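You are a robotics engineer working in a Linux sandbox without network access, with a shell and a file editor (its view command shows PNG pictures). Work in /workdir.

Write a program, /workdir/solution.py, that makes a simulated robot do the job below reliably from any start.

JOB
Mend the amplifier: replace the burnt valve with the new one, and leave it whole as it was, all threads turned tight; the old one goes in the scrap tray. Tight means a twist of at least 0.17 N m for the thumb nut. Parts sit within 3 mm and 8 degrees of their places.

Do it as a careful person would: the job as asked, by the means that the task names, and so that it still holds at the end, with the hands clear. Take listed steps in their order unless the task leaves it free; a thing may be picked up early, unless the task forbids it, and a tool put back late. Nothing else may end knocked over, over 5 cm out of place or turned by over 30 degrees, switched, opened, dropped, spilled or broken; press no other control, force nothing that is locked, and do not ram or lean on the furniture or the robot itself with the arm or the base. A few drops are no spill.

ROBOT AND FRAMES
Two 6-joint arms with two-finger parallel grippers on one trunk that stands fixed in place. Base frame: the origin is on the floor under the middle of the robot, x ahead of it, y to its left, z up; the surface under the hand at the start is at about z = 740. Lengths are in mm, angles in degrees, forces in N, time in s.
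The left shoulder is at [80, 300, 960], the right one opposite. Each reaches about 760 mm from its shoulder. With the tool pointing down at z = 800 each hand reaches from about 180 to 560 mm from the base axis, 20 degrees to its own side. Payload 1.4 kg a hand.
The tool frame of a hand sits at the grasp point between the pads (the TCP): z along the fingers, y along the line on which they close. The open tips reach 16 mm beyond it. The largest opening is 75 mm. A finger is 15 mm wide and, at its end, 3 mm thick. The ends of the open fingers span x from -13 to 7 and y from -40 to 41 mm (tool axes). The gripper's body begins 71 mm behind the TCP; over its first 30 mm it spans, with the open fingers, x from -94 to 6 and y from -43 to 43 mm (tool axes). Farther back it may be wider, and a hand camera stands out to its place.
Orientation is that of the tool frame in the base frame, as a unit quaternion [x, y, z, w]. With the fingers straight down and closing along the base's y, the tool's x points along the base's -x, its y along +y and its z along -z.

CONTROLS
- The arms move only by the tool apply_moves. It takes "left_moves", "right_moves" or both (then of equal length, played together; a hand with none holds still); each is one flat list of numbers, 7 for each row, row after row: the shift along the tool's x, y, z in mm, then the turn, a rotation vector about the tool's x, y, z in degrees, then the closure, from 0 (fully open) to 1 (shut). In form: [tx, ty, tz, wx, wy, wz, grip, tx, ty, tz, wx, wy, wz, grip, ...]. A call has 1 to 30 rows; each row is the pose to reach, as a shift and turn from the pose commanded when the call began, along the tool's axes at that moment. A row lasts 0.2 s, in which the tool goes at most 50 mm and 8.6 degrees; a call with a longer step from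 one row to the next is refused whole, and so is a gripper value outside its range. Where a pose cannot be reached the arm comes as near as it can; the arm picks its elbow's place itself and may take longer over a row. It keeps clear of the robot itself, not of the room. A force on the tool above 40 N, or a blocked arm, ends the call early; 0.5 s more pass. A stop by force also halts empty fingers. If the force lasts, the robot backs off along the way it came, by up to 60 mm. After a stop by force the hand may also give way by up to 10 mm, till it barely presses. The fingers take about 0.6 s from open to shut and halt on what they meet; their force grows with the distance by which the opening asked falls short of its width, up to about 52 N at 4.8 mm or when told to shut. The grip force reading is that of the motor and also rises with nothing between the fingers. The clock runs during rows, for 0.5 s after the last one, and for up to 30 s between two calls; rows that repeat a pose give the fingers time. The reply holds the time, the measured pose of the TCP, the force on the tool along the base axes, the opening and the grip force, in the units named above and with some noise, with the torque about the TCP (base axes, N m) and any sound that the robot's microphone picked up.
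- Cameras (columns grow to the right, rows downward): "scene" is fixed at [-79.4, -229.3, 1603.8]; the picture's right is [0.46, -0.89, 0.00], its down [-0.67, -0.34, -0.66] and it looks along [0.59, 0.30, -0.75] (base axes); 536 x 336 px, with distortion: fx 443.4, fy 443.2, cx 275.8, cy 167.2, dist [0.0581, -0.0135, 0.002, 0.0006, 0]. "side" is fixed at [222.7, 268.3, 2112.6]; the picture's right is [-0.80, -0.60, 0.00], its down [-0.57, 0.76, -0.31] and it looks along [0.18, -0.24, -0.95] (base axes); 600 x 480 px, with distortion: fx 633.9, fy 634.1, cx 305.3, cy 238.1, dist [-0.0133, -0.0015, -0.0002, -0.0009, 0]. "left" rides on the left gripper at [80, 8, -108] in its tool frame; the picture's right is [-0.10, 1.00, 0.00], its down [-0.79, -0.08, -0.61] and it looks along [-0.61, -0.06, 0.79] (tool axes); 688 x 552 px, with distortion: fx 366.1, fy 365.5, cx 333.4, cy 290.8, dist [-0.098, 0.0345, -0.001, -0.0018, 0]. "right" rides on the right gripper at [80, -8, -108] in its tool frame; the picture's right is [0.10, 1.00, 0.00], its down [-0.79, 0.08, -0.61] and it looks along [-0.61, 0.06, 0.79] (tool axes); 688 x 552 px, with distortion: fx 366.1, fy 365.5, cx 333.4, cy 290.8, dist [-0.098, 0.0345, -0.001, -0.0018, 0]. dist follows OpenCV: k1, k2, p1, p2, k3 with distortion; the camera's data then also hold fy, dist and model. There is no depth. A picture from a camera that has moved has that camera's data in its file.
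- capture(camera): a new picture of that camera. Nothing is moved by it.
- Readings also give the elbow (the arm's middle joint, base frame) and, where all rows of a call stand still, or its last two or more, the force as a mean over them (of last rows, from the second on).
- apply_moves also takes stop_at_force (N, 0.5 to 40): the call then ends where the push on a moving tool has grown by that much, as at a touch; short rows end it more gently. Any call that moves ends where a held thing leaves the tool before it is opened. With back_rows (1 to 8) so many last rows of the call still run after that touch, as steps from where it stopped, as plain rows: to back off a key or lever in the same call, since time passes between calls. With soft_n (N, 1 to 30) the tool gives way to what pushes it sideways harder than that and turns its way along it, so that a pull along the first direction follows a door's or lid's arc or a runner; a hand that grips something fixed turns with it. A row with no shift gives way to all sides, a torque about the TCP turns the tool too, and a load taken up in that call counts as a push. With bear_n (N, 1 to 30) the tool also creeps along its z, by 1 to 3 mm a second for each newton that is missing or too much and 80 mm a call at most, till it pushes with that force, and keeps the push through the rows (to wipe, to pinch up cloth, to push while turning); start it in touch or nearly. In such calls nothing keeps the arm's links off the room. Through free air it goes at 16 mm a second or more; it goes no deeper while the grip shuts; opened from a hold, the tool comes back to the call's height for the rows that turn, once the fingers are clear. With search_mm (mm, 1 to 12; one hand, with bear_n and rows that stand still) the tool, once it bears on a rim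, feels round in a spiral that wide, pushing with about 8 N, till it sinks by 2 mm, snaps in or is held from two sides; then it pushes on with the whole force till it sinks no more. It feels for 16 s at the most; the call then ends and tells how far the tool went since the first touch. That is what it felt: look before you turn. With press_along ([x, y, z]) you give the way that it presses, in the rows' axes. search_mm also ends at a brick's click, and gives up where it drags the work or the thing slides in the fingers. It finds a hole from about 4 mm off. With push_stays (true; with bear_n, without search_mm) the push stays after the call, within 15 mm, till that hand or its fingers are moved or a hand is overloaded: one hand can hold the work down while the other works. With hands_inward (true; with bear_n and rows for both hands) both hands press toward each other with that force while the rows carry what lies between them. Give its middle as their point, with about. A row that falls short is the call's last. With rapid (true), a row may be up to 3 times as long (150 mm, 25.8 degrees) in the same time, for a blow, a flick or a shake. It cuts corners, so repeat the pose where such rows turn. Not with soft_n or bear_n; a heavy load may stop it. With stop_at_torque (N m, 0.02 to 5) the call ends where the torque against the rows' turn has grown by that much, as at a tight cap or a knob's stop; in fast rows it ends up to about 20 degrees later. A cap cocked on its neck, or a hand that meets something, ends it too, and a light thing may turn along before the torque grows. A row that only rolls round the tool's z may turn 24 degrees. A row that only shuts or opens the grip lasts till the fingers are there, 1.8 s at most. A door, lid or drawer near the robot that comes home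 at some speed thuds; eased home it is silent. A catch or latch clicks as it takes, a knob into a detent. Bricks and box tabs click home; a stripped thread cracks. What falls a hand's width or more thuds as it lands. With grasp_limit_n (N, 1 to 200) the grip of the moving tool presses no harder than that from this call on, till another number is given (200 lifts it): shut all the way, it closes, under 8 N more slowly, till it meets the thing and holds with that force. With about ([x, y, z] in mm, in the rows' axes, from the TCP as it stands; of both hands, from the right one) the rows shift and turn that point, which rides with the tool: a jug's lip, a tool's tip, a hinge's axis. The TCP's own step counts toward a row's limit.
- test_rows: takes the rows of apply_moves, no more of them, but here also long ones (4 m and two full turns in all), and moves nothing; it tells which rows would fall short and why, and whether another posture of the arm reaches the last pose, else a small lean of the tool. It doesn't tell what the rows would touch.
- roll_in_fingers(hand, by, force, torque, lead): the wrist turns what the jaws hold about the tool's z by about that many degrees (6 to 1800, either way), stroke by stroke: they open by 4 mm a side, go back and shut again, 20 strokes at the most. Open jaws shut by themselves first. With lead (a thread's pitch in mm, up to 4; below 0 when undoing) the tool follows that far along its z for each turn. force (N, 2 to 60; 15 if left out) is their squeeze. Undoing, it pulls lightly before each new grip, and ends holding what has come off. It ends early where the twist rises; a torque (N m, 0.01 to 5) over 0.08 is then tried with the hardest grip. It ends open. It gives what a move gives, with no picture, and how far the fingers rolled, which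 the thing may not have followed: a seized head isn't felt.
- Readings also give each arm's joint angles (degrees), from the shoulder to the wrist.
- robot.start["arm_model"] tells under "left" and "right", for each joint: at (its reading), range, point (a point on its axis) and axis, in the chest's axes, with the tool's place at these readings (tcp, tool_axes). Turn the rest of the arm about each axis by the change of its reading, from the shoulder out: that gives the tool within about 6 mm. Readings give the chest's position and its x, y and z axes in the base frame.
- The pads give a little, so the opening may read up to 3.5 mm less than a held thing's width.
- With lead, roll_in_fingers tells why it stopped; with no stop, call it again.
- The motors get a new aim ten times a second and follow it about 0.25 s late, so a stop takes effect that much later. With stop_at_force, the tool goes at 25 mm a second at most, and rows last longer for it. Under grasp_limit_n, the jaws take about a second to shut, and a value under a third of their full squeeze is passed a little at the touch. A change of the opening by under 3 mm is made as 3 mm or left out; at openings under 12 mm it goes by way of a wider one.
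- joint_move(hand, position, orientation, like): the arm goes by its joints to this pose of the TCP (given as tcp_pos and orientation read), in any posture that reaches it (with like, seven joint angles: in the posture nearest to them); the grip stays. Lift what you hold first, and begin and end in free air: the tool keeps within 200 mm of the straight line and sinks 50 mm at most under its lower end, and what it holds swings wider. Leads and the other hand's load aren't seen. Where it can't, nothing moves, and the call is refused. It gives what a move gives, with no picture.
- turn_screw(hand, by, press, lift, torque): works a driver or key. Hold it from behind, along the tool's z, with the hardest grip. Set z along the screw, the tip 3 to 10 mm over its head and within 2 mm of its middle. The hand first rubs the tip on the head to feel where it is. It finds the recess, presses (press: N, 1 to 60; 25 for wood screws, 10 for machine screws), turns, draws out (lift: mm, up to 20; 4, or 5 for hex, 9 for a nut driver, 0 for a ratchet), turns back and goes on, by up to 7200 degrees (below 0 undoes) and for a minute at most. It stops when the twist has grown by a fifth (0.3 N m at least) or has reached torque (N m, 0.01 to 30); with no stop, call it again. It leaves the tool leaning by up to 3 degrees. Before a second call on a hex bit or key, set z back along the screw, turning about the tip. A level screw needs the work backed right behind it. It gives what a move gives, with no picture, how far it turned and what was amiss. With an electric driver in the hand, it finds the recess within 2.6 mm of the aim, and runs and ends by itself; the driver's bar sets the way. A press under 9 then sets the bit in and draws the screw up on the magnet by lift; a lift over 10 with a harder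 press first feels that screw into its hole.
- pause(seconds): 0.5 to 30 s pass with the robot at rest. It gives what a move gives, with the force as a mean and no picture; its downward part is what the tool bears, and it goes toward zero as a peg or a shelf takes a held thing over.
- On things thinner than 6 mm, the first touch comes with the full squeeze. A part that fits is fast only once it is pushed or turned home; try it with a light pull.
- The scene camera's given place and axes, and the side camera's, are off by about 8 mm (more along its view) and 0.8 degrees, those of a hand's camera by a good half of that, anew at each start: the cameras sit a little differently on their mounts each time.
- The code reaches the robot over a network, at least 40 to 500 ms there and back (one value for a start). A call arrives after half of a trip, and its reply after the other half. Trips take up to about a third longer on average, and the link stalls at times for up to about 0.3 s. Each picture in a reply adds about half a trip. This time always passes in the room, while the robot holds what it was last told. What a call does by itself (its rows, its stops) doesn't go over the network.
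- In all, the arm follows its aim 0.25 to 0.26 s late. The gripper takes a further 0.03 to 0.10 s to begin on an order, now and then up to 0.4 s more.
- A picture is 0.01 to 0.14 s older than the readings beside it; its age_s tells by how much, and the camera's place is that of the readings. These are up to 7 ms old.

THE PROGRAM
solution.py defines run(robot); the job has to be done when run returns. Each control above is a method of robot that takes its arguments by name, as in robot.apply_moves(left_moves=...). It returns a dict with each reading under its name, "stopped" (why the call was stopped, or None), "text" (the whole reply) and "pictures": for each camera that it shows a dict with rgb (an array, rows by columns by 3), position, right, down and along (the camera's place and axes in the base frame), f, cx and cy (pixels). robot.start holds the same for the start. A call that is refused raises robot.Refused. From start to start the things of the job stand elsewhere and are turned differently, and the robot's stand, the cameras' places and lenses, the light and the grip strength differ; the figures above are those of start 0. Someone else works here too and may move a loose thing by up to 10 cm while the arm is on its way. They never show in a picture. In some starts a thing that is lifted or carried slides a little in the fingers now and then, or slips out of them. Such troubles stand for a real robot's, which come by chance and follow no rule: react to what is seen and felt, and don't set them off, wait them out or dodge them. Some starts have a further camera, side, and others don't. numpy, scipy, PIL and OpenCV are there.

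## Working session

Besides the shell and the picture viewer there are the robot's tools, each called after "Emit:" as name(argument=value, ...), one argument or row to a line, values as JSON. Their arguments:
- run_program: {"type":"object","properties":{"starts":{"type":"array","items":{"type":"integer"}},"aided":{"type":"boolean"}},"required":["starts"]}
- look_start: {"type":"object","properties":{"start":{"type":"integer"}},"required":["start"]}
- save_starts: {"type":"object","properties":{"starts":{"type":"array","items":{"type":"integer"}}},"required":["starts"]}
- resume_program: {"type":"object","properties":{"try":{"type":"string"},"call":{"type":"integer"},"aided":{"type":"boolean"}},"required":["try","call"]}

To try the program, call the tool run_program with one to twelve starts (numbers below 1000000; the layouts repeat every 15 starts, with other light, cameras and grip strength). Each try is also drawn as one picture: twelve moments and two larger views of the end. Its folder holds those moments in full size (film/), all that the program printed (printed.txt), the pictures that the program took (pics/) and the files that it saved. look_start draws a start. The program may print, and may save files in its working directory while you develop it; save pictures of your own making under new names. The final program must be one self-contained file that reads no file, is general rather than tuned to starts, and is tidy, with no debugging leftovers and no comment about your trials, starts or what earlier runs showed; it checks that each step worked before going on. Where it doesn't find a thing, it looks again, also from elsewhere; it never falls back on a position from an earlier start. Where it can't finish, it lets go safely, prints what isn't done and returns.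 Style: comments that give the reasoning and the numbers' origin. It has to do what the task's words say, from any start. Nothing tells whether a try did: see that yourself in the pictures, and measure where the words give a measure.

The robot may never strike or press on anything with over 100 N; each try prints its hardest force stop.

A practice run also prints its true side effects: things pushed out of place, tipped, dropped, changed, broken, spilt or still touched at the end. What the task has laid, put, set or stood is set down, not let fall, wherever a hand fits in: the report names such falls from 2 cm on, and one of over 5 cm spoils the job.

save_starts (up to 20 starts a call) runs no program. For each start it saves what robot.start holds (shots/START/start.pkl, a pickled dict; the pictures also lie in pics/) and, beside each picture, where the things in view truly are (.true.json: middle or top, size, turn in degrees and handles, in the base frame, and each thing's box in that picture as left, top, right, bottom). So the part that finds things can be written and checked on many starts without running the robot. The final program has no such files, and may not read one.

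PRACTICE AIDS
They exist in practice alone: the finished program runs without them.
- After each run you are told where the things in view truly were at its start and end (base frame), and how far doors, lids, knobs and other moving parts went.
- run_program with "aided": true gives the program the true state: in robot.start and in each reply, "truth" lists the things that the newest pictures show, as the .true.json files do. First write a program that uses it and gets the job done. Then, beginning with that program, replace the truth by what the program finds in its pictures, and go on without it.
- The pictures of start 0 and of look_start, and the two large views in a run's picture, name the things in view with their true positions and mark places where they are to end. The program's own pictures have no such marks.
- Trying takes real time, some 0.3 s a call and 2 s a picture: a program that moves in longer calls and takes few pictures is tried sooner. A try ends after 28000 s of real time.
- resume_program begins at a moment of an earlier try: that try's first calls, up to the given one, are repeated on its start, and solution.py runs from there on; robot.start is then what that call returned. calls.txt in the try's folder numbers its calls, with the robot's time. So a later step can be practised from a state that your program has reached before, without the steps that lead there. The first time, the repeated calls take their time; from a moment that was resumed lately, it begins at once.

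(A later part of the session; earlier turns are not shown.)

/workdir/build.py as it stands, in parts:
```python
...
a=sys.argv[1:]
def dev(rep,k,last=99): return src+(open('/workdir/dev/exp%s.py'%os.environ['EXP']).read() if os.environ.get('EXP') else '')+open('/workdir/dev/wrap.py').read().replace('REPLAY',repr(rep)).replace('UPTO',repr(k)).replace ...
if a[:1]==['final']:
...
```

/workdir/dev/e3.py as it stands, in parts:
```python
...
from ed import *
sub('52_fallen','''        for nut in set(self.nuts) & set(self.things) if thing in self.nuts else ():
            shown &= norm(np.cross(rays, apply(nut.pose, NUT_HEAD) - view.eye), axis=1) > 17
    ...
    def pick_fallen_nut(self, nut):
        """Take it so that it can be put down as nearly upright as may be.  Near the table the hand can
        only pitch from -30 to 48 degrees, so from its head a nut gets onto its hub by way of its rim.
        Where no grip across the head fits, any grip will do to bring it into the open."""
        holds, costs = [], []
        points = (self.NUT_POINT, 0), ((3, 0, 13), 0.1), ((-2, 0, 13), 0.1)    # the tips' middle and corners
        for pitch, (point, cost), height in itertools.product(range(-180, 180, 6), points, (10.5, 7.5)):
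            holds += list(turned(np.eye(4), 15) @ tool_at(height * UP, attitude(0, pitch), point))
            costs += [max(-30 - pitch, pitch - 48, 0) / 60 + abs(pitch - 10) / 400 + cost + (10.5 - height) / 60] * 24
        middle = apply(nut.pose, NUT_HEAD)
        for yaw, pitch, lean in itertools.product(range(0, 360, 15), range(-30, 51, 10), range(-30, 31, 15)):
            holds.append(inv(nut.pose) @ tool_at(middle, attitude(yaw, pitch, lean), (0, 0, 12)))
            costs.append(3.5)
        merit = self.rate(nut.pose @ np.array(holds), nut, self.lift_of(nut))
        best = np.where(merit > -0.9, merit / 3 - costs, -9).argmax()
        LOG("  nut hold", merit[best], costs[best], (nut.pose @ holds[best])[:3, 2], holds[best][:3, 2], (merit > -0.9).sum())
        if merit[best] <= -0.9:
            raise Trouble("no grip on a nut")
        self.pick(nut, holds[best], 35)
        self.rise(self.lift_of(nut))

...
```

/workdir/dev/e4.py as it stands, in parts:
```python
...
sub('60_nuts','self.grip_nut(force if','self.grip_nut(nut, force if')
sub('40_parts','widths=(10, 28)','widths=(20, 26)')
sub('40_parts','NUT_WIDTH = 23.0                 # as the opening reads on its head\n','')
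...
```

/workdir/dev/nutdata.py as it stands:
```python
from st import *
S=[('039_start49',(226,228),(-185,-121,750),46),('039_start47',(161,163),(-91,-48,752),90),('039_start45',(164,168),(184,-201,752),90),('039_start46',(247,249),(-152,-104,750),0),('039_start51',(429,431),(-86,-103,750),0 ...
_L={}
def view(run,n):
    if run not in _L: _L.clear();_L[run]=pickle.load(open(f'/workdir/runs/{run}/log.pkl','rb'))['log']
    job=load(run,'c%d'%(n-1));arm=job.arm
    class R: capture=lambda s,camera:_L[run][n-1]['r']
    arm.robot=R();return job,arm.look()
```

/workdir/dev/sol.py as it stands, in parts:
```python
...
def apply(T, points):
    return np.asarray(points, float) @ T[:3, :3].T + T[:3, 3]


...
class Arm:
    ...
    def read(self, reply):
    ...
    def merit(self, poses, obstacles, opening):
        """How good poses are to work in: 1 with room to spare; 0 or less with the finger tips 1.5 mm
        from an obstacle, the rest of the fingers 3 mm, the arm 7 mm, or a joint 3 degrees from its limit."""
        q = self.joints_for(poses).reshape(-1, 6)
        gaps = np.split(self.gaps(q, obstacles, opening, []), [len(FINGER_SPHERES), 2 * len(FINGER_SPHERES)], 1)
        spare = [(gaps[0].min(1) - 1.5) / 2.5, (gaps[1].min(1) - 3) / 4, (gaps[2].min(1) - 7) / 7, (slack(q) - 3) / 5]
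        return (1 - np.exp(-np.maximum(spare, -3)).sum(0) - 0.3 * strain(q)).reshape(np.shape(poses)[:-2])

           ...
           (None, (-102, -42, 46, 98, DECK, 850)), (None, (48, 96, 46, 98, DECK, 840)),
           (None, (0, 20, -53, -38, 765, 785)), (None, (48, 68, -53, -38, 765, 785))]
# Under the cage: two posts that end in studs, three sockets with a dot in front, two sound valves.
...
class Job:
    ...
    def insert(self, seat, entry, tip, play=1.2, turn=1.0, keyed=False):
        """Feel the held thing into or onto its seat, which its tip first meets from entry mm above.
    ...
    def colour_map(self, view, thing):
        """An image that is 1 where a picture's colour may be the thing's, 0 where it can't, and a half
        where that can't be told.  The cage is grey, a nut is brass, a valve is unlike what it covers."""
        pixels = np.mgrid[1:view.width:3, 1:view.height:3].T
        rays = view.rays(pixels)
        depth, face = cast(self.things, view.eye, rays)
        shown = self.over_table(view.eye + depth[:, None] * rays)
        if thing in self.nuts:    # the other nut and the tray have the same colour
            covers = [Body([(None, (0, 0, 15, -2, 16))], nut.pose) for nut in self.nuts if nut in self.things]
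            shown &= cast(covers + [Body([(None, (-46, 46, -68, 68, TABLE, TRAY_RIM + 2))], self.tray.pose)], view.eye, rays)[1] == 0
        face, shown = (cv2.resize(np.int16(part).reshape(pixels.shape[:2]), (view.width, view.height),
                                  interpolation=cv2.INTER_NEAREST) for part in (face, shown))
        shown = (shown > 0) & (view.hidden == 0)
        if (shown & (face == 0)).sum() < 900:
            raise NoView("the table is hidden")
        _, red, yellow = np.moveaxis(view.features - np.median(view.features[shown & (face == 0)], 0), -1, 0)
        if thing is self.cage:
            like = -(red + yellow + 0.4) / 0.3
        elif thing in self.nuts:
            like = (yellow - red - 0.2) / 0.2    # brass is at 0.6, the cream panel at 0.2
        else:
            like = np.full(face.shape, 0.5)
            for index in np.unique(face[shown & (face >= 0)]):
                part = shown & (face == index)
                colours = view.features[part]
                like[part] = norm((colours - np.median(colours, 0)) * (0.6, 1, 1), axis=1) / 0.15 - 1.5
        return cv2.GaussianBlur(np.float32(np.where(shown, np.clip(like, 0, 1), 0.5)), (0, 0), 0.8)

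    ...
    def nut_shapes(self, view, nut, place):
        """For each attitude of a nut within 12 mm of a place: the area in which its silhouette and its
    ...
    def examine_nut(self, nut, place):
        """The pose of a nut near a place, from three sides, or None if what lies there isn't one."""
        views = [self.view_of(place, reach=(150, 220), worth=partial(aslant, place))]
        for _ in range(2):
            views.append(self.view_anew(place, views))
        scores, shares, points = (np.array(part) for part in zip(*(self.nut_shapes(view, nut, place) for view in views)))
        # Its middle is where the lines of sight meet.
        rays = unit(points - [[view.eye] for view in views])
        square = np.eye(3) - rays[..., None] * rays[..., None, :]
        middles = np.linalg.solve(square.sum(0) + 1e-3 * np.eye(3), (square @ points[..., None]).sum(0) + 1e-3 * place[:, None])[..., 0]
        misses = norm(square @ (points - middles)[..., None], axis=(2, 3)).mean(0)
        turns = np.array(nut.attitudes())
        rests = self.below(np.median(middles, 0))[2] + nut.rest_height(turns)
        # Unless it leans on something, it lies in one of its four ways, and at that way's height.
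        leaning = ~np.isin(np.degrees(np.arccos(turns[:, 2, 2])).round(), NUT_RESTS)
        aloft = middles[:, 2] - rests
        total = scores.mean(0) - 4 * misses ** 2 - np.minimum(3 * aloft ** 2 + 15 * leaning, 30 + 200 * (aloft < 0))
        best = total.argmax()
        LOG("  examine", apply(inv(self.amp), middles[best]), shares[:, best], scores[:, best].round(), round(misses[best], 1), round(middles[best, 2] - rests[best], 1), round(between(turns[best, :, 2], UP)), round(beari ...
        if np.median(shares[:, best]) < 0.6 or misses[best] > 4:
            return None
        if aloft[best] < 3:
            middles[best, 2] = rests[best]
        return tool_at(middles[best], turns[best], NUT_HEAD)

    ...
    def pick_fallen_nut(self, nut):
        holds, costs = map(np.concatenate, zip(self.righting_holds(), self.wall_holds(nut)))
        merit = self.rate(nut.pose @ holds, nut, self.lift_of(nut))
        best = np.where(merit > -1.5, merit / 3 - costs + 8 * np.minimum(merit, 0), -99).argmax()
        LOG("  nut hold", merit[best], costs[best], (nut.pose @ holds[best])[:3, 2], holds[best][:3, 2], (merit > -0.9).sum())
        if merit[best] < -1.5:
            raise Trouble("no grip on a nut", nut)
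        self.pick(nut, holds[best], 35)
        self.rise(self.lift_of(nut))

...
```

View /workdir/v/a.png

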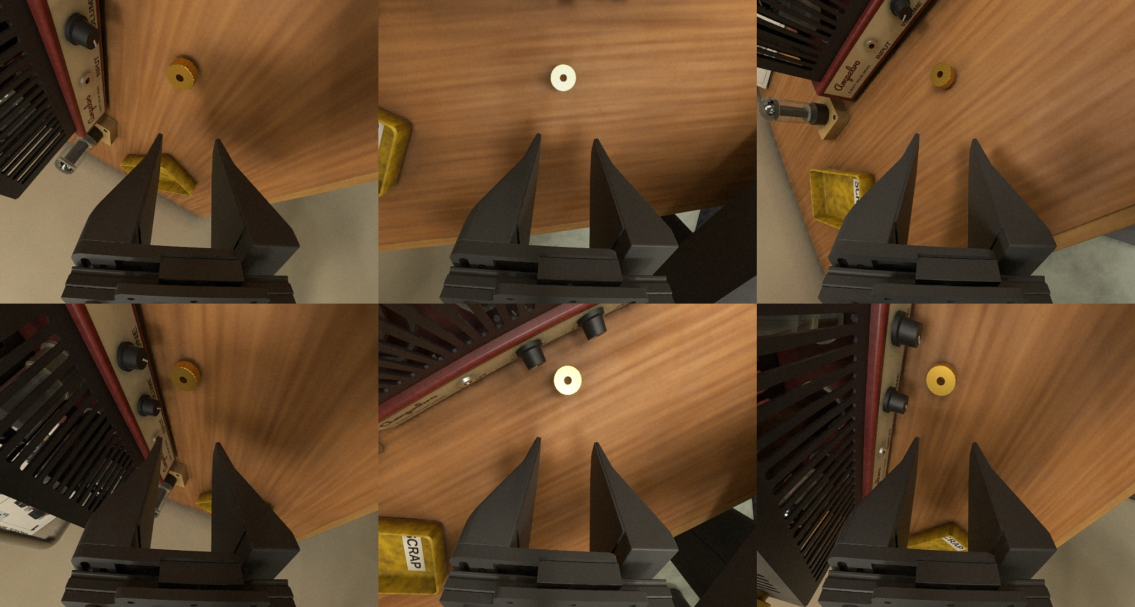

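```bash
cd /workdir; python3 - <<'E'
import sys;sys.path.insert(0,'/workdir/dev');from ed import *
sub('52_fallen','''        _, red, yellow = np.moveaxis(view.features - np.median''','''        light, red, yellow = np.moveaxis(view.features - np.median''')
sub('52_fallen','''            like = (yellow - red - 0.2) / 0.2    # brass is at 0.6, the cream panel at 0.2
''','''            # Brass is at 0.6, the cream panel at 0.2.  Where it mirrors a lamp it is nearly white.
            like = np.maximum((yellow - red - 0.2) / 0.2, np.minimum((light - 0.14) / 0.08, (-red - 0.2) / 0.15))
''')
sub('60_nuts','np.where(merit > -1.5,','np.where(merit > -0.9,')
sub('60_nuts','if merit[best] < -1.5:','if merit[best] < -0.9:')
sub('40_parts','''(None, (0, 20, -53, -38, 765, 785)), (None, (48, 68, -53, -38, 765, 785))]''','''(None, (-3, 23, -56, -38, 762, 788)), (None, (45, 71, -56, -38, 762, 788))]    # the knobs, with 3 mm to spare''')
E
python3 build.py; cat > dev/t_n9.py <<'E'
from nutdata import *
import re
out=[]
for run in sys.argv[1:]:
    txt=open(f'/workdir/runs/{run}/log.txt').read()
    for m in re.finditer(r'\[(\d+) \d+s\]   examine \[([^\]]*)\] \[([^\]]*)\]',txt):
        n=int(m.group(1)); p=np.array(m.group(2).split(),float); old=np.array(m.group(3).split(),float)
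        if old.min()>0.65: continue
        job,v=view(run,n-4+2*old.argmin()); place=apply(job.amp,p)
        sc,sh,pt=job.nut_shapes(v,job.nuts[0] if job.nuts[0] not in job.things else job.nuts[1],place)
        print(run,n,p.round(),old.min(),'->',sh[sc.argmax()].round(2),sc.max().round())
        c=job.colour_map(v,job.nuts[0]); out.append(cv2.resize(np.uint8(np.dstack([c*255]*3)*.6+v.rgb[...,::-1]*.4),None,fx=.4,fy=.4,interpolation=cv2.INTER_AREA))
out+=[out[0]*0]*(-len(out)%4)
cv2.imwrite('/workdir/v/a.png',np.vstack([np.hstack(out[i:i+4]) for i in range(0,len(out),4)]))
E
cd dev; python3 t_n9.py 044_start47 045_start48
```

```text
044_start47 183 [-31. -63. 744.] 0.3 -> 0.85 430.0
044_start47 214 [ -24. -107.  752.] 0.51 -> 0.88 435.0
044_start47 343 [ 70. -79. 743.] 0.0 -> 0.86 435.0
044_start47 371 [  58. -132.  752.] 0.37 -> 0.85 406.0
044_start47 393 [ 28. -72. 751.] 0.01 -> 0.85 417.0
044_start47 421 [   3. -111.  751.] 0.23 -> 0.86 425.0
044_start47 548 [ -27. -155.  753.] 0.65 -> 0.8 227.0
044_start47 678 [ -28. -112.  751.] 0.3 -> 0.86 428.0
044_start47 699 [  -0. -114.  752.] 0.0 -> 0.84 415.0
045_start48 203 [111. -96. 744.] 0.25 -> 0.79 385.0
045_start48 236 [  94. -113.  751.] 0.01 -> 0.82 400.0
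045_start48 314 [338.  33. 789.] 0.0 -> 0.58 346.0
045_start48 361 [  48. -109.  751.] 0.0 -> 0.81 395.0
045_start48 465 [207.  14. 753.] 0.34 -> 0.45 451.0
```

View /workdir/v/a.png

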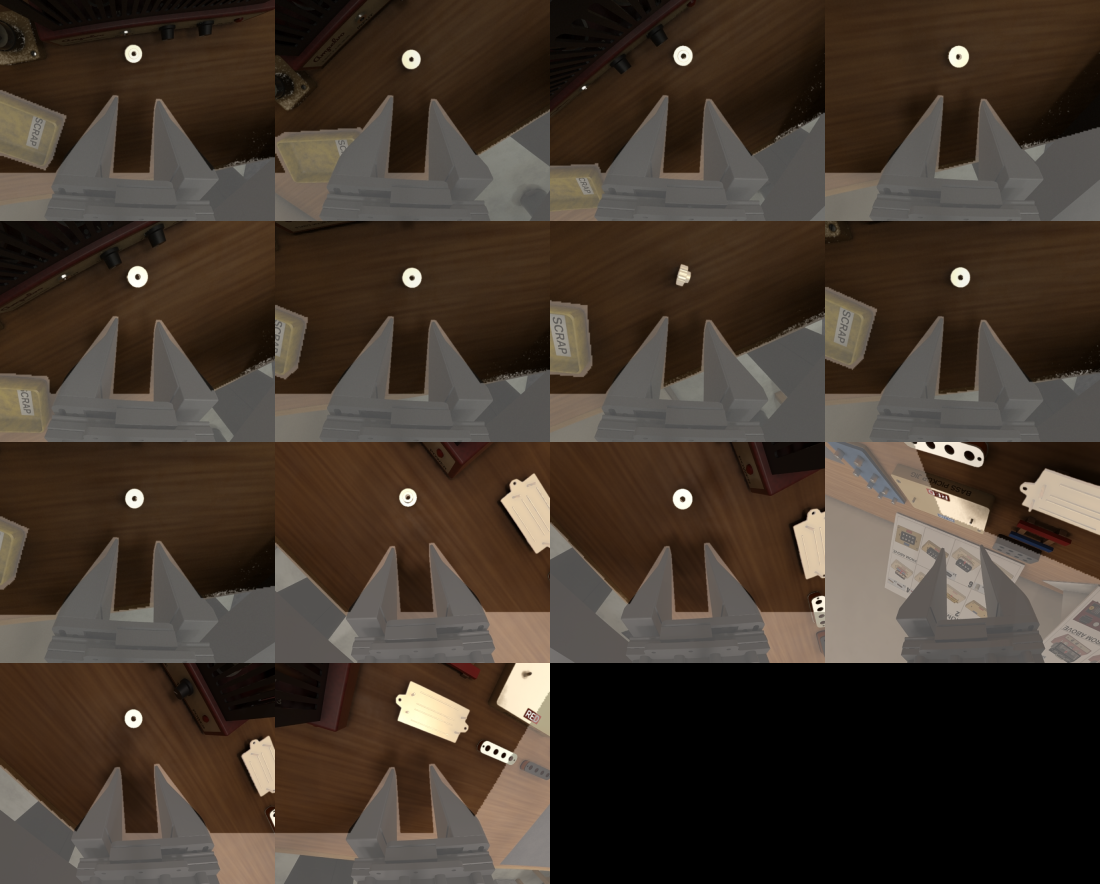

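```bash
cd /workdir; python3 - <<'E'
import sys;sys.path.insert(0,'/workdir/dev');from ed import *
sub('52_fallen','np.median(shares[:, best]) < 0.6 or','np.median(shares[:, best]) < 0.63 or')
E
echo "{75:{3:0,6:0,8:0}, 76:{7:0,8:0,11:0}, 79:{3:0,7:0,11:0}, 85:{6:0,7:0,8:0}, 86:{7:0,8:0,12:0}, 87:{6:0,8:0,13:0}}" > dev/exp.txt; EXP=1 python3 build.py; python3 dev/lint.py | head -1
```

```text
unused globals set()
```

Emit:
run_program(
  starts=[75,76,79,85,86,87],
  aided=true,
)

```text
start 75: the program ran to its end; ended at 2727 s after 1051 calls; force stops 0; side effects: none; picture: runs/046_start75/film.png
truly, at the start (base frame, mm): valve cage middle [425.0, -170.0, 860.0], turned -135.0 degrees; preamp valve middle [467.0, -128.0, 821.0], turned -135.0 degrees; new valve middle [414.0, -79.0, 755.0], turned 144.0 degrees; rectifier valve middle [383.0, -213.0, 826.0], turned -135.0 degrees; thumb nut middle [496.0, -99.0, 897.0], turned -135.0 degrees; thumb nut middle [354.0, -242.0, 897.0], turned -135.0 degrees; burnt valve middle [425.0, -170.0, 831.0], turned -135.0 degrees; amp scrap top [660.0, -9.0, 744.0], turned 168.0 degrees; amplifier chassis middle [448.0, -193.0, 822.0], turned -135.0 degrees; amplifier tone knob middle [352.0, -180.0, 775.0], turned to -135.0 degrees (shut -135.0, open 135.0); red bar magnet middle [319.0, -401.0, 752.0], turned -135.0 degrees; brass base plate middle [270.0, -352.0, 760.0], turned -135.0 degrees; amplifier volume knob middle [386.0, -146.0, 775.0], turned to -135.0 degrees (shut -135.0, open 135.0); blue bar magnet middle [349.0, -431.0, 752.0], turned -135.0 degrees; bass pickup cover middle [395.0, -482.0, 750.0], turned -135.0 degrees; cream bobbin middle [163.0, -441.0, 746.0], turned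 -135.0 degrees
truly, at the end (base frame, mm): valve cage middle [327.0, -113.0, 783.0], turned -147.0 degrees; preamp valve middle [467.0, -128.0, 821.0], turned -135.0 degrees; new valve middle [425.0, -170.0, 831.0], turned -135.0 degrees; rectifier valve middle [383.0, -213.0, 826.0], turned -135.0 degrees; thumb nut middle [464.0, 24.0, 747.0], turned -95.0 degrees; thumb nut middle [365.0, -73.0, 748.0], turned -24.0 degrees; burnt valve middle [660.0, -5.0, 759.0], turned 158.0 degrees; amp scrap top [661.0, -9.0, 744.0], turned 169.0 degrees; brass base plate middle [270.0, -352.0, 760.0], turned -135.0 degrees; amplifier tone knob middle [352.0, -180.0, 775.0], turned to -135.0 degrees (shut -135.0, open 135.0); red bar magnet middle [319.0, -401.0, 752.0], turned -135.0 degrees; amplifier chassis middle [448.0, -193.0, 822.0], turned -135.0 degrees; amplifier volume knob middle [386.0, -146.0, 775.0], turned to -133.3 degrees (shut -135.0, open 135.0); blue bar magnet middle [349.0, -431.0, 752.0], turned -135.0 degrees; bass pickup cover middle [395.0, -482.0, 750.0], turned -135.0 degrees; cream bobbin middle [163.0, -441.0, 746.0], turned -135.0 degrees
truly, parts that move: amplifier tone knob turns from -135 (shut) to 135 (open) degrees: -135 at the start, -135 to -135 on the way, -135 at the end; amplifier volume knob turns from -135 (shut) to 135 (open) degrees: -135 at the start, -135 to -133.3 on the way, -133.3 at the end
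standing the new valve: dropped on purpose
taking off the cage: dropped on purpose
fitting the new valve: dropped on purpose
gathering a nut: no grip on a nut
gathering a nut: the nut is nowhere to be seen
gathering a nut: the nut is nowhere to be seen
gathering a nut: the fingers missed the nut
gathering a nut: no clear way for the arm
gathering a nut: the nut is nowhere to be seen
putting back the cage: the fingers missed the cage
putting back the cage: the cage is not where it should be
putting back the cage: no grip on the cage
putting back the cage: no grip on the cage
putting back the cage: no grip on the cage
putting back the cage: no grip on the cage
NOT DONE: the cage is not on; a nut is not on tight

start 76: the program ran to its end; ended at 1125 s after 431 calls; force stops 0; side effects: amp burnt was dropped, not set down; picture: runs/046_start76/film.png
truly, at the start (base frame, mm): valve cage middle [425.0, -170.0, 860.0], turned -135.0 degrees; preamp valve middle [467.0, -128.0, 821.0], turned -135.0 degrees; new valve middle [393.0, -86.0, 755.0], turned 156.0 degrees; rectifier valve middle [383.0, -213.0, 826.0], turned -135.0 degrees; thumb nut middle [496.0, -99.0, 897.0], turned -135.0 degrees; thumb nut middle [354.0, -242.0, 897.0], turned -135.0 degrees; burnt valve middle [425.0, -170.0, 831.0], turned -135.0 degrees; amplifier chassis middle [448.0, -193.0, 822.0], turned -135.0 degrees; amplifier tone knob middle [352.0, -180.0, 775.0], turned to -135.0 degrees (shut -135.0, open 135.0); red bar magnet middle [319.0, -401.0, 752.0], turned -135.0 degrees; amplifier volume knob middle [386.0, -146.0, 775.0], turned to -135.0 degrees (shut -135.0, open 135.0); brass base plate middle [270.0, -352.0, 760.0], turned -135.0 degrees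; blue bar magnet middle [349.0, -431.0, 752.0], turned -135.0 degrees; bass pickup cover middle [395.0, -482.0, 750.0], turned -135.0 degrees; cream bobbin middle [163.0, -441.0, 746.0], turned -135.0 degrees; leaflet middle [710.0, -330.0, 873.0], turned -141.0 degrees
truly, at the end (base frame, mm): valve cage middle [284.0, -71.0, 804.0], turned -105.0 degrees; preamp valve middle [467.0, -128.0, 821.0], turned -135.0 degrees; new valve middle [536.0, -28.0, 792.0], turned 131.0 degrees; rectifier valve middle [383.0, -213.0, 826.0], turned -135.0 degrees; thumb nut middle [399.0, -41.0, 747.0], turned -125.0 degrees; thumb nut middle [452.0, 12.0, 747.0], turned -23.0 degrees; burnt valve middle [619.0, -207.0, 755.0], turned 118.0 degrees; amp scrap top [657.0, -69.0, 744.0], turned -112.0 degrees; brass base plate middle [270.0, -352.0, 760.0], turned -135.0 degrees; amplifier tone knob middle [352.0, -180.0, 775.0], turned to -135.0 degrees (shut -135.0, open 135.0); red bar magnet middle [319.0, -401.0, 752.0], turned -135.0 degrees; blue bar magnet middle [349.0, -431.0, 752.0], turned -135.0 degrees; amplifier volume knob middle [386.0, -146.0, 775.0], turned to -135.0 degrees (shut -135.0, open 135.0); amplifier chassis middle [448.0, -193.0, 822.0], turned -135.0 degrees; bass pickup cover middle [395.0, -482.0, 750.0], turned -135.0 degrees; cream bobbin middle [163.0, -441.0, 746.0], turned -135.0 degrees
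truly, parts that move: amplifier tone knob turns from -135 (shut) to 135 (open) degrees: -135 at the start, -135 to -135 on the way, -135 at the end; amplifier volume knob turns from -135 (shut) to 135 (open) degrees: -135 at the start, -135 to -135 on the way, -135 at the end
scrapping the burnt valve: dropped on purpose
scrapping the burnt valve: no grip on the burnt valve
scrapping the burnt valve: no grip on the burnt valve
scrapping the burnt valve: no grip on the burnt valve
scrapping the burnt valve: no grip on the burnt valve
scrapping the burnt valve: no grip on the burnt valve
NOT DONE: the burnt valve is not in the tray; the new valve is not fitted; the cage is not on; a nut is not on tight

start 79: the program ran to its end; ended at 1745 s after 696 calls; force stops 0; side effects: none; picture: runs/046_start79/film.png
truly, at the start (base frame, mm): valve cage middle [471.0, 230.0, 860.0], turned -90.0 degrees; preamp valve middle [471.0, 290.0, 821.0], turned -90.0 degrees; new valve middle [394.0, 358.0, 755.0], turned 175.0 degrees; rectifier valve middle [471.0, 170.0, 826.0], turned -90.0 degrees; thumb nut middle [471.0, 331.0, 897.0], turned -90.0 degrees; thumb nut middle [471.0, 129.0, 897.0], turned -90.0 degrees; burnt valve middle [471.0, 230.0, 831.0], turned -90.0 degrees; amp scrap top [545.0, 430.0, 744.0], turned -93.0 degrees; black bobbin middle [477.0, -264.0, 746.0], turned -90.0 degrees; cream bobbin middle [477.0, -146.0, 746.0], turned -90.0 degrees; brass base plate middle [490.0, -8.0, 760.0], turned -90.0 degrees; red bar magnet middle [559.0, -8.0, 752.0], turned -90.0 degrees; blue bar magnet middle [601.0, -8.0, 752.0], turned -90.0 degrees; bass pickup cover middle [670.0, -12.0, 750.0], turned -90.0 degrees; scrap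 tray middle [545.0, 430.0, 753.0], turned -93.0 degrees; amplifier volume knob middle [426.0, 220.0, 775.0], turned to -135.0 degrees (shut -135.0, open 135.0)
truly, at the end (base frame, mm): valve cage middle [470.0, 230.0, 860.0], turned -90.0 degrees; preamp valve middle [471.0, 290.0, 821.0], turned -90.0 degrees; new valve middle [471.0, 230.0, 831.0], turned -87.0 degrees; rectifier valve middle [471.0, 170.0, 826.0], turned -90.0 degrees; thumb nut middle [471.0, 331.0, 897.0], turned -179.0 degrees; thumb nut middle [471.0, 129.0, 897.0], turned -125.0 degrees; burnt valve middle [535.0, 431.0, 759.0], turned -95.0 degrees; amp scrap top [545.0, 430.0, 744.0], turned -93.0 degrees; amplifier volume knob middle [426.0, 220.0, 775.0], turned to -135.0 degrees (shut -135.0, open 135.0); black bobbin middle [477.0, -264.0, 746.0], turned -90.0 degrees; amplifier tone knob middle [426.0, 172.0, 775.0], turned to -135.0 degrees (shut -135.0, open 135.0); amplifier chassis middle [503.0, 230.0, 822.0], turned -90.0 degrees; cream bobbin middle [477.0, -146.0, 746.0], turned -90.0 degrees; scrap tray middle [545.0, 430.0, 753.0], turned -93.0 degrees; brass base plate middle [490.0, -8.0, 760.0], turned -90.0 degrees; red bar magnet middle [559.0, -8.0, 752.0], turned -90.0 degrees
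truly, parts that move: amplifier volume knob turns from -135 (shut) to 135 (open) degrees: -135 at the start, -135 to -135 on the way, -135 at the end; amplifier tone knob turns from -135 (shut) to 135 (open) degrees: -135 at the start, -135 to -135 on the way, -135 at the end
standing the new valve: dropped on purpose
scrapping the burnt valve: dropped on purpose
putting back the cage: dropped on purpose
a nut is tight at 0.38 N m
a nut is tight at 0.34 N m
The amplifier is mended.

start 85: the program ran to its end; ended at 1421 s after 469 calls; force stops 0; side effects: none; picture: runs/046_start85/film.png
truly, at the start (base frame, mm): valve cage middle [425.0, -170.0, 860.0], turned -135.0 degrees; preamp valve middle [467.0, -128.0, 821.0], turned -135.0 degrees; new valve middle [402.0, -28.0, 755.0], turned -163.0 degrees; rectifier valve middle [383.0, -213.0, 826.0], turned -135.0 degrees; thumb nut middle [496.0, -99.0, 897.0], turned -135.0 degrees; thumb nut middle [354.0, -242.0, 897.0], turned -135.0 degrees; burnt valve middle [425.0, -170.0, 831.0], turned -135.0 degrees; amp scrap top [542.0, 54.0, 744.0], turned 94.0 degrees; amplifier chassis middle [448.0, -193.0, 822.0], turned -135.0 degrees; amplifier tone knob middle [352.0, -180.0, 775.0], turned to -135.0 degrees (shut -135.0, open 135.0); red bar magnet middle [319.0, -401.0, 752.0], turned -135.0 degrees; amplifier volume knob middle [386.0, -146.0, 775.0], turned to -135.0 degrees (shut -135.0, open 135.0); brass base plate middle [270.0, -352.0, 760.0], turned -135.0 degrees; blue bar magnet middle [349.0, -431.0, 752.0], turned -135.0 degrees; bass pickup cover middle [395.0, -482.0, 750.0], turned -135.0 degrees; cream bobbin middle [163.0, -441.0, 746.0], turned -135.0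 degrees
truly, at the end (base frame, mm): valve cage middle [419.0, -156.0, 869.0], turned -135.0 degrees; preamp valve middle [467.0, -128.0, 821.0], turned -135.0 degrees; new valve middle [535.0, -27.0, 792.0], turned 157.0 degrees; rectifier valve middle [383.0, -213.0, 826.0], turned -135.0 degrees; thumb nut middle [432.0, -8.0, 747.0], turned -113.0 degrees; thumb nut middle [355.0, -85.0, 747.0], turned -25.0 degrees; burnt valve middle [425.0, -170.0, 831.0], turned -135.0 degrees; amp scrap top [542.0, 54.0, 744.0], turned 94.0 degrees; brass base plate middle [270.0, -352.0, 760.0], turned -135.0 degrees; amplifier tone knob middle [352.0, -180.0, 775.0], turned to -135.0 degrees (shut -135.0, open 135.0); red bar magnet middle [319.0, -401.0, 752.0], turned -135.0 degrees; blue bar magnet middle [349.0, -431.0, 752.0], turned -135.0 degrees; amplifier chassis middle [448.0, -193.0, 822.0], turned -135.0 degrees; amplifier volume knob middle [386.0, -146.0, 775.0], turned to -135.0 degrees (shut -135.0, open 135.0); bass pickup cover middle [395.0, -482.0, 750.0], turned -135.0 degrees; cream bobbin middle [163.0, -441.0, 746.0], turned -135.0 degrees
truly, parts that move: amplifier tone knob turns from -135 (shut) to 135 (open) degrees: -135 at the start, -135 to -135 on the way, -135 at the end; amplifier volume knob turns from -135 (shut) to 135 (open) degrees: -135 at the start, -135 to -135 on the way, -135 at the end
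taking off the cage: dropped on purpose
taking off the cage: the cage is nowhere to be seen
taking off the cage: the cage is nowhere to be seen
taking off the cage: the cage is nowhere to be seen
taking off the cage: the cage is nowhere to be seen
taking off the cage: no grip on the cage
NOT DONE: the burnt valve is not in the tray; the new valve is not fitted; the cage is not on; a nut is not on tight

start 86: the program ran to its end; ended at 2137 s after 893 calls; force stops 0; side effects: none; picture: runs/046_start86/film.png
truly, at the start (base frame, mm): valve cage middle [425.0, -170.0, 860.0], turned -135.0 degrees; preamp valve middle [467.0, -128.0, 821.0], turned -135.0 degrees; new valve middle [537.0, 53.0, 755.0], turned 32.0 degrees; rectifier valve middle [383.0, -213.0, 826.0], turned -135.0 degrees; thumb nut middle [496.0, -99.0, 897.0], turned -135.0 degrees; thumb nut middle [354.0, -242.0, 897.0], turned -135.0 degrees; burnt valve middle [425.0, -170.0, 831.0], turned -135.0 degrees; amp scrap top [684.0, -104.0, 744.0], turned -156.0 degrees; amplifier chassis middle [448.0, -193.0, 822.0], turned -135.0 degrees; amplifier tone knob middle [352.0, -180.0, 775.0], turned to -135.0 degrees (shut -135.0, open 135.0); red bar magnet middle [319.0, -401.0, 752.0], turned -135.0 degrees; amplifier volume knob middle [386.0, -146.0, 775.0], turned to -135.0 degrees (shut -135.0, open 135.0); brass base plate middle [270.0, -352.0, 760.0], turned -135.0 degrees; blue bar magnet middle [349.0, -431.0, 752.0], turned -135.0 degrees; bass pickup cover middle [395.0, -482.0, 750.0], turned -135.0 degrees; cream bobbin middle [163.0, -441.0, 746.0], turned -135.0 degrees
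truly, at the end (base frame, mm): valve cage middle [363.0, 66.0, 804.0], turned -135.0 degrees; preamp valve middle [467.0, -128.0, 822.0], turned -138.0 degrees; new valve middle [270.0, -185.0, 755.0], turned 165.0 degrees; rectifier valve middle [383.0, -213.0, 826.0], turned -135.0 degrees; thumb nut middle [492.0, 52.0, 747.0], turned -173.0 degrees; thumb nut middle [397.0, -43.0, 747.0], turned -22.0 degrees; burnt valve middle [676.0, -105.0, 759.0], turned -168.0 degrees; amp scrap top [683.0, -104.0, 744.0], turned -156.0 degrees; amplifier tone knob middle [352.0, -180.0, 775.0], turned to -135.0 degrees (shut -135.0, open 135.0); brass base plate middle [270.0, -352.0, 760.0], turned -135.0 degrees; red bar magnet middle [319.0, -401.0, 752.0], turned -135.0 degrees; amplifier chassis middle [448.0, -193.0, 822.0], turned -135.0 degrees; blue bar magnet middle [349.0, -431.0, 752.0], turned -135.0 degrees; amplifier volume knob middle [386.0, -146.0, 775.0], turned to -135.0 degrees (shut -135.0, open 135.0); bass pickup cover middle [395.0, -482.0, 750.0], turned -135.0 degrees; cream bobbin middle [163.0, -441.0, 746.0], turned -135.0 degrees
truly, parts that move: amplifier tone knob turns from -135 (shut) to 135 (open) degrees: -135 at the start, -135 to -135 on the way, -135 at the end; amplifier volume knob turns from -135 (shut) to 135 (open) degrees: -135 at the start, -135 to -135 on the way, -135 at the end
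scrapping the burnt valve: dropped on purpose
fitting the new valve: dropped on purpose
fitting the new valve: the new valve can't be upended
fitting the new valve: the new valve can't be upended
fitting the new valve: the new valve can't be upended
fitting the new valve: the new valve can't be upended
fitting the new valve: the new valve can't be upended
NOT DONE: the new valve is not fitted; the cage is not on; a nut is not on tight

start 87: the program ran to its end; ended at 3342 s after 1153 calls; force stops 0; side effects: amp nut0 on the floor; picture: runs/046_start87/film.png
truly, at the start (base frame, mm): valve cage middle [421.0, 180.0, 860.0], turned -90.0 degrees; preamp valve middle [421.0, 240.0, 821.0], turned -90.0 degrees; new valve middle [346.0, 298.0, 755.0], turned 174.0 degrees; rectifier valve middle [421.0, 120.0, 826.0], turned -90.0 degrees; thumb nut middle [421.0, 281.0, 897.0], turned -90.0 degrees; thumb nut middle [421.0, 79.0, 897.0], turned -90.0 degrees; burnt valve middle [421.0, 180.0, 831.0], turned -90.0 degrees; amp scrap top [557.0, 405.0, 744.0], turned -85.0 degrees; black bobbin middle [427.0, -314.0, 746.0], turned -90.0 degrees; cream bobbin middle [427.0, -196.0, 746.0], turned -90.0 degrees; amplifier volume knob middle [376.0, 170.0, 775.0], turned to -135.0 degrees (shut -135.0, open 135.0); amplifier chassis middle [453.0, 180.0, 822.0], turned -90.0 degrees; amplifier tone knob middle [376.0, 122.0, 775.0], turned to -135.0 degrees (shut -135.0, open 135.0); brass base plate middle [440.0, -58.0, 760.0], turned -90.0 degrees; red bar magnet middle [509.0, -58.0, 752.0], turned -90.0 degrees; scrap tray middle [557.0, 405.0, 753.0], turned -85.0 degrees
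truly, at the end (base frame, mm): valve cage middle [304.0, 240.0, 771.0], turned -106.0 degrees; preamp valve middle [421.0, 240.0, 821.0], turned -90.0 degrees; new valve middle [421.0, 180.0, 831.0], turned -90.0 degrees; rectifier valve middle [421.0, 120.0, 826.0], turned -90.0 degrees; thumb nut middle [127.0, 536.0, 11.0], turned 179.0 degrees; thumb nut middle [324.0, 18.0, 747.0], turned 157.0 degrees; burnt valve middle [567.0, 407.0, 759.0], turned -108.0 degrees; amp scrap top [557.0, 405.0, 744.0], turned -85.0 degrees; black bobbin middle [427.0, -314.0, 746.0], turned -90.0 degrees; amplifier volume knob middle [376.0, 170.0, 775.0], turned to -134.4 degrees (shut -135.0, open 135.0); cream bobbin middle [427.0, -196.0, 746.0], turned -90.0 degrees; amplifier chassis middle [453.0, 180.0, 822.0], turned -90.0 degrees; amplifier tone knob middle [376.0, 122.0, 775.0], turned to -135.0 degrees (shut -135.0, open 135.0); brass base plate middle [440.0, -58.0, 760.0], turned -90.0 degrees; scrap tray middle [557.0, 405.0, 753.0], turned -85.0 degrees; red bar magnet middle [509.0, -58.0, 752.0], turned -90.0 degrees
truly, parts that move: amplifier volume knob turns from -135 (shut) to 135 (open) degrees: -135 at the start, -135 to -134.4 on the way, -134.4 at the end; amplifier tone knob turns from -135 (shut) to 135 (open) degrees: -135 at the start, -135 to -135 on the way, -135 at the end
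taking off a nut: the arm stopped: stopped in row 8 (left hand): the held thing left the tool; the commanded pose is now the measured one
taking off a nut: the fingers are empty
taking off a nut: the nut is nowhere to be seen
taking off a nut: the fingers missed the nut
taking off the cage: the nut is nowhere to be seen
taking off the cage: dropped on purpose
fitting the new valve: dropped on purpose
gathering a nut: the fingers missed the nut
gathering a nut: the nut is nowhere to be seen
gathering a nut: the fingers missed the nut
gathering a nut: the nut is nowhere to be seen
putting back the cage: the fingers missed the cage
putting back the cage: the cage is nowhere to be seen
putting back the cage: the cage is nowhere to be seen
putting back the cage: the cage is nowhere to be seen
putting back the cage: the cage is nowhere to be seen
putting back the cage: the cage is nowhere to be seen
NOT DONE: the cage is not on; a nut is not on tight
```

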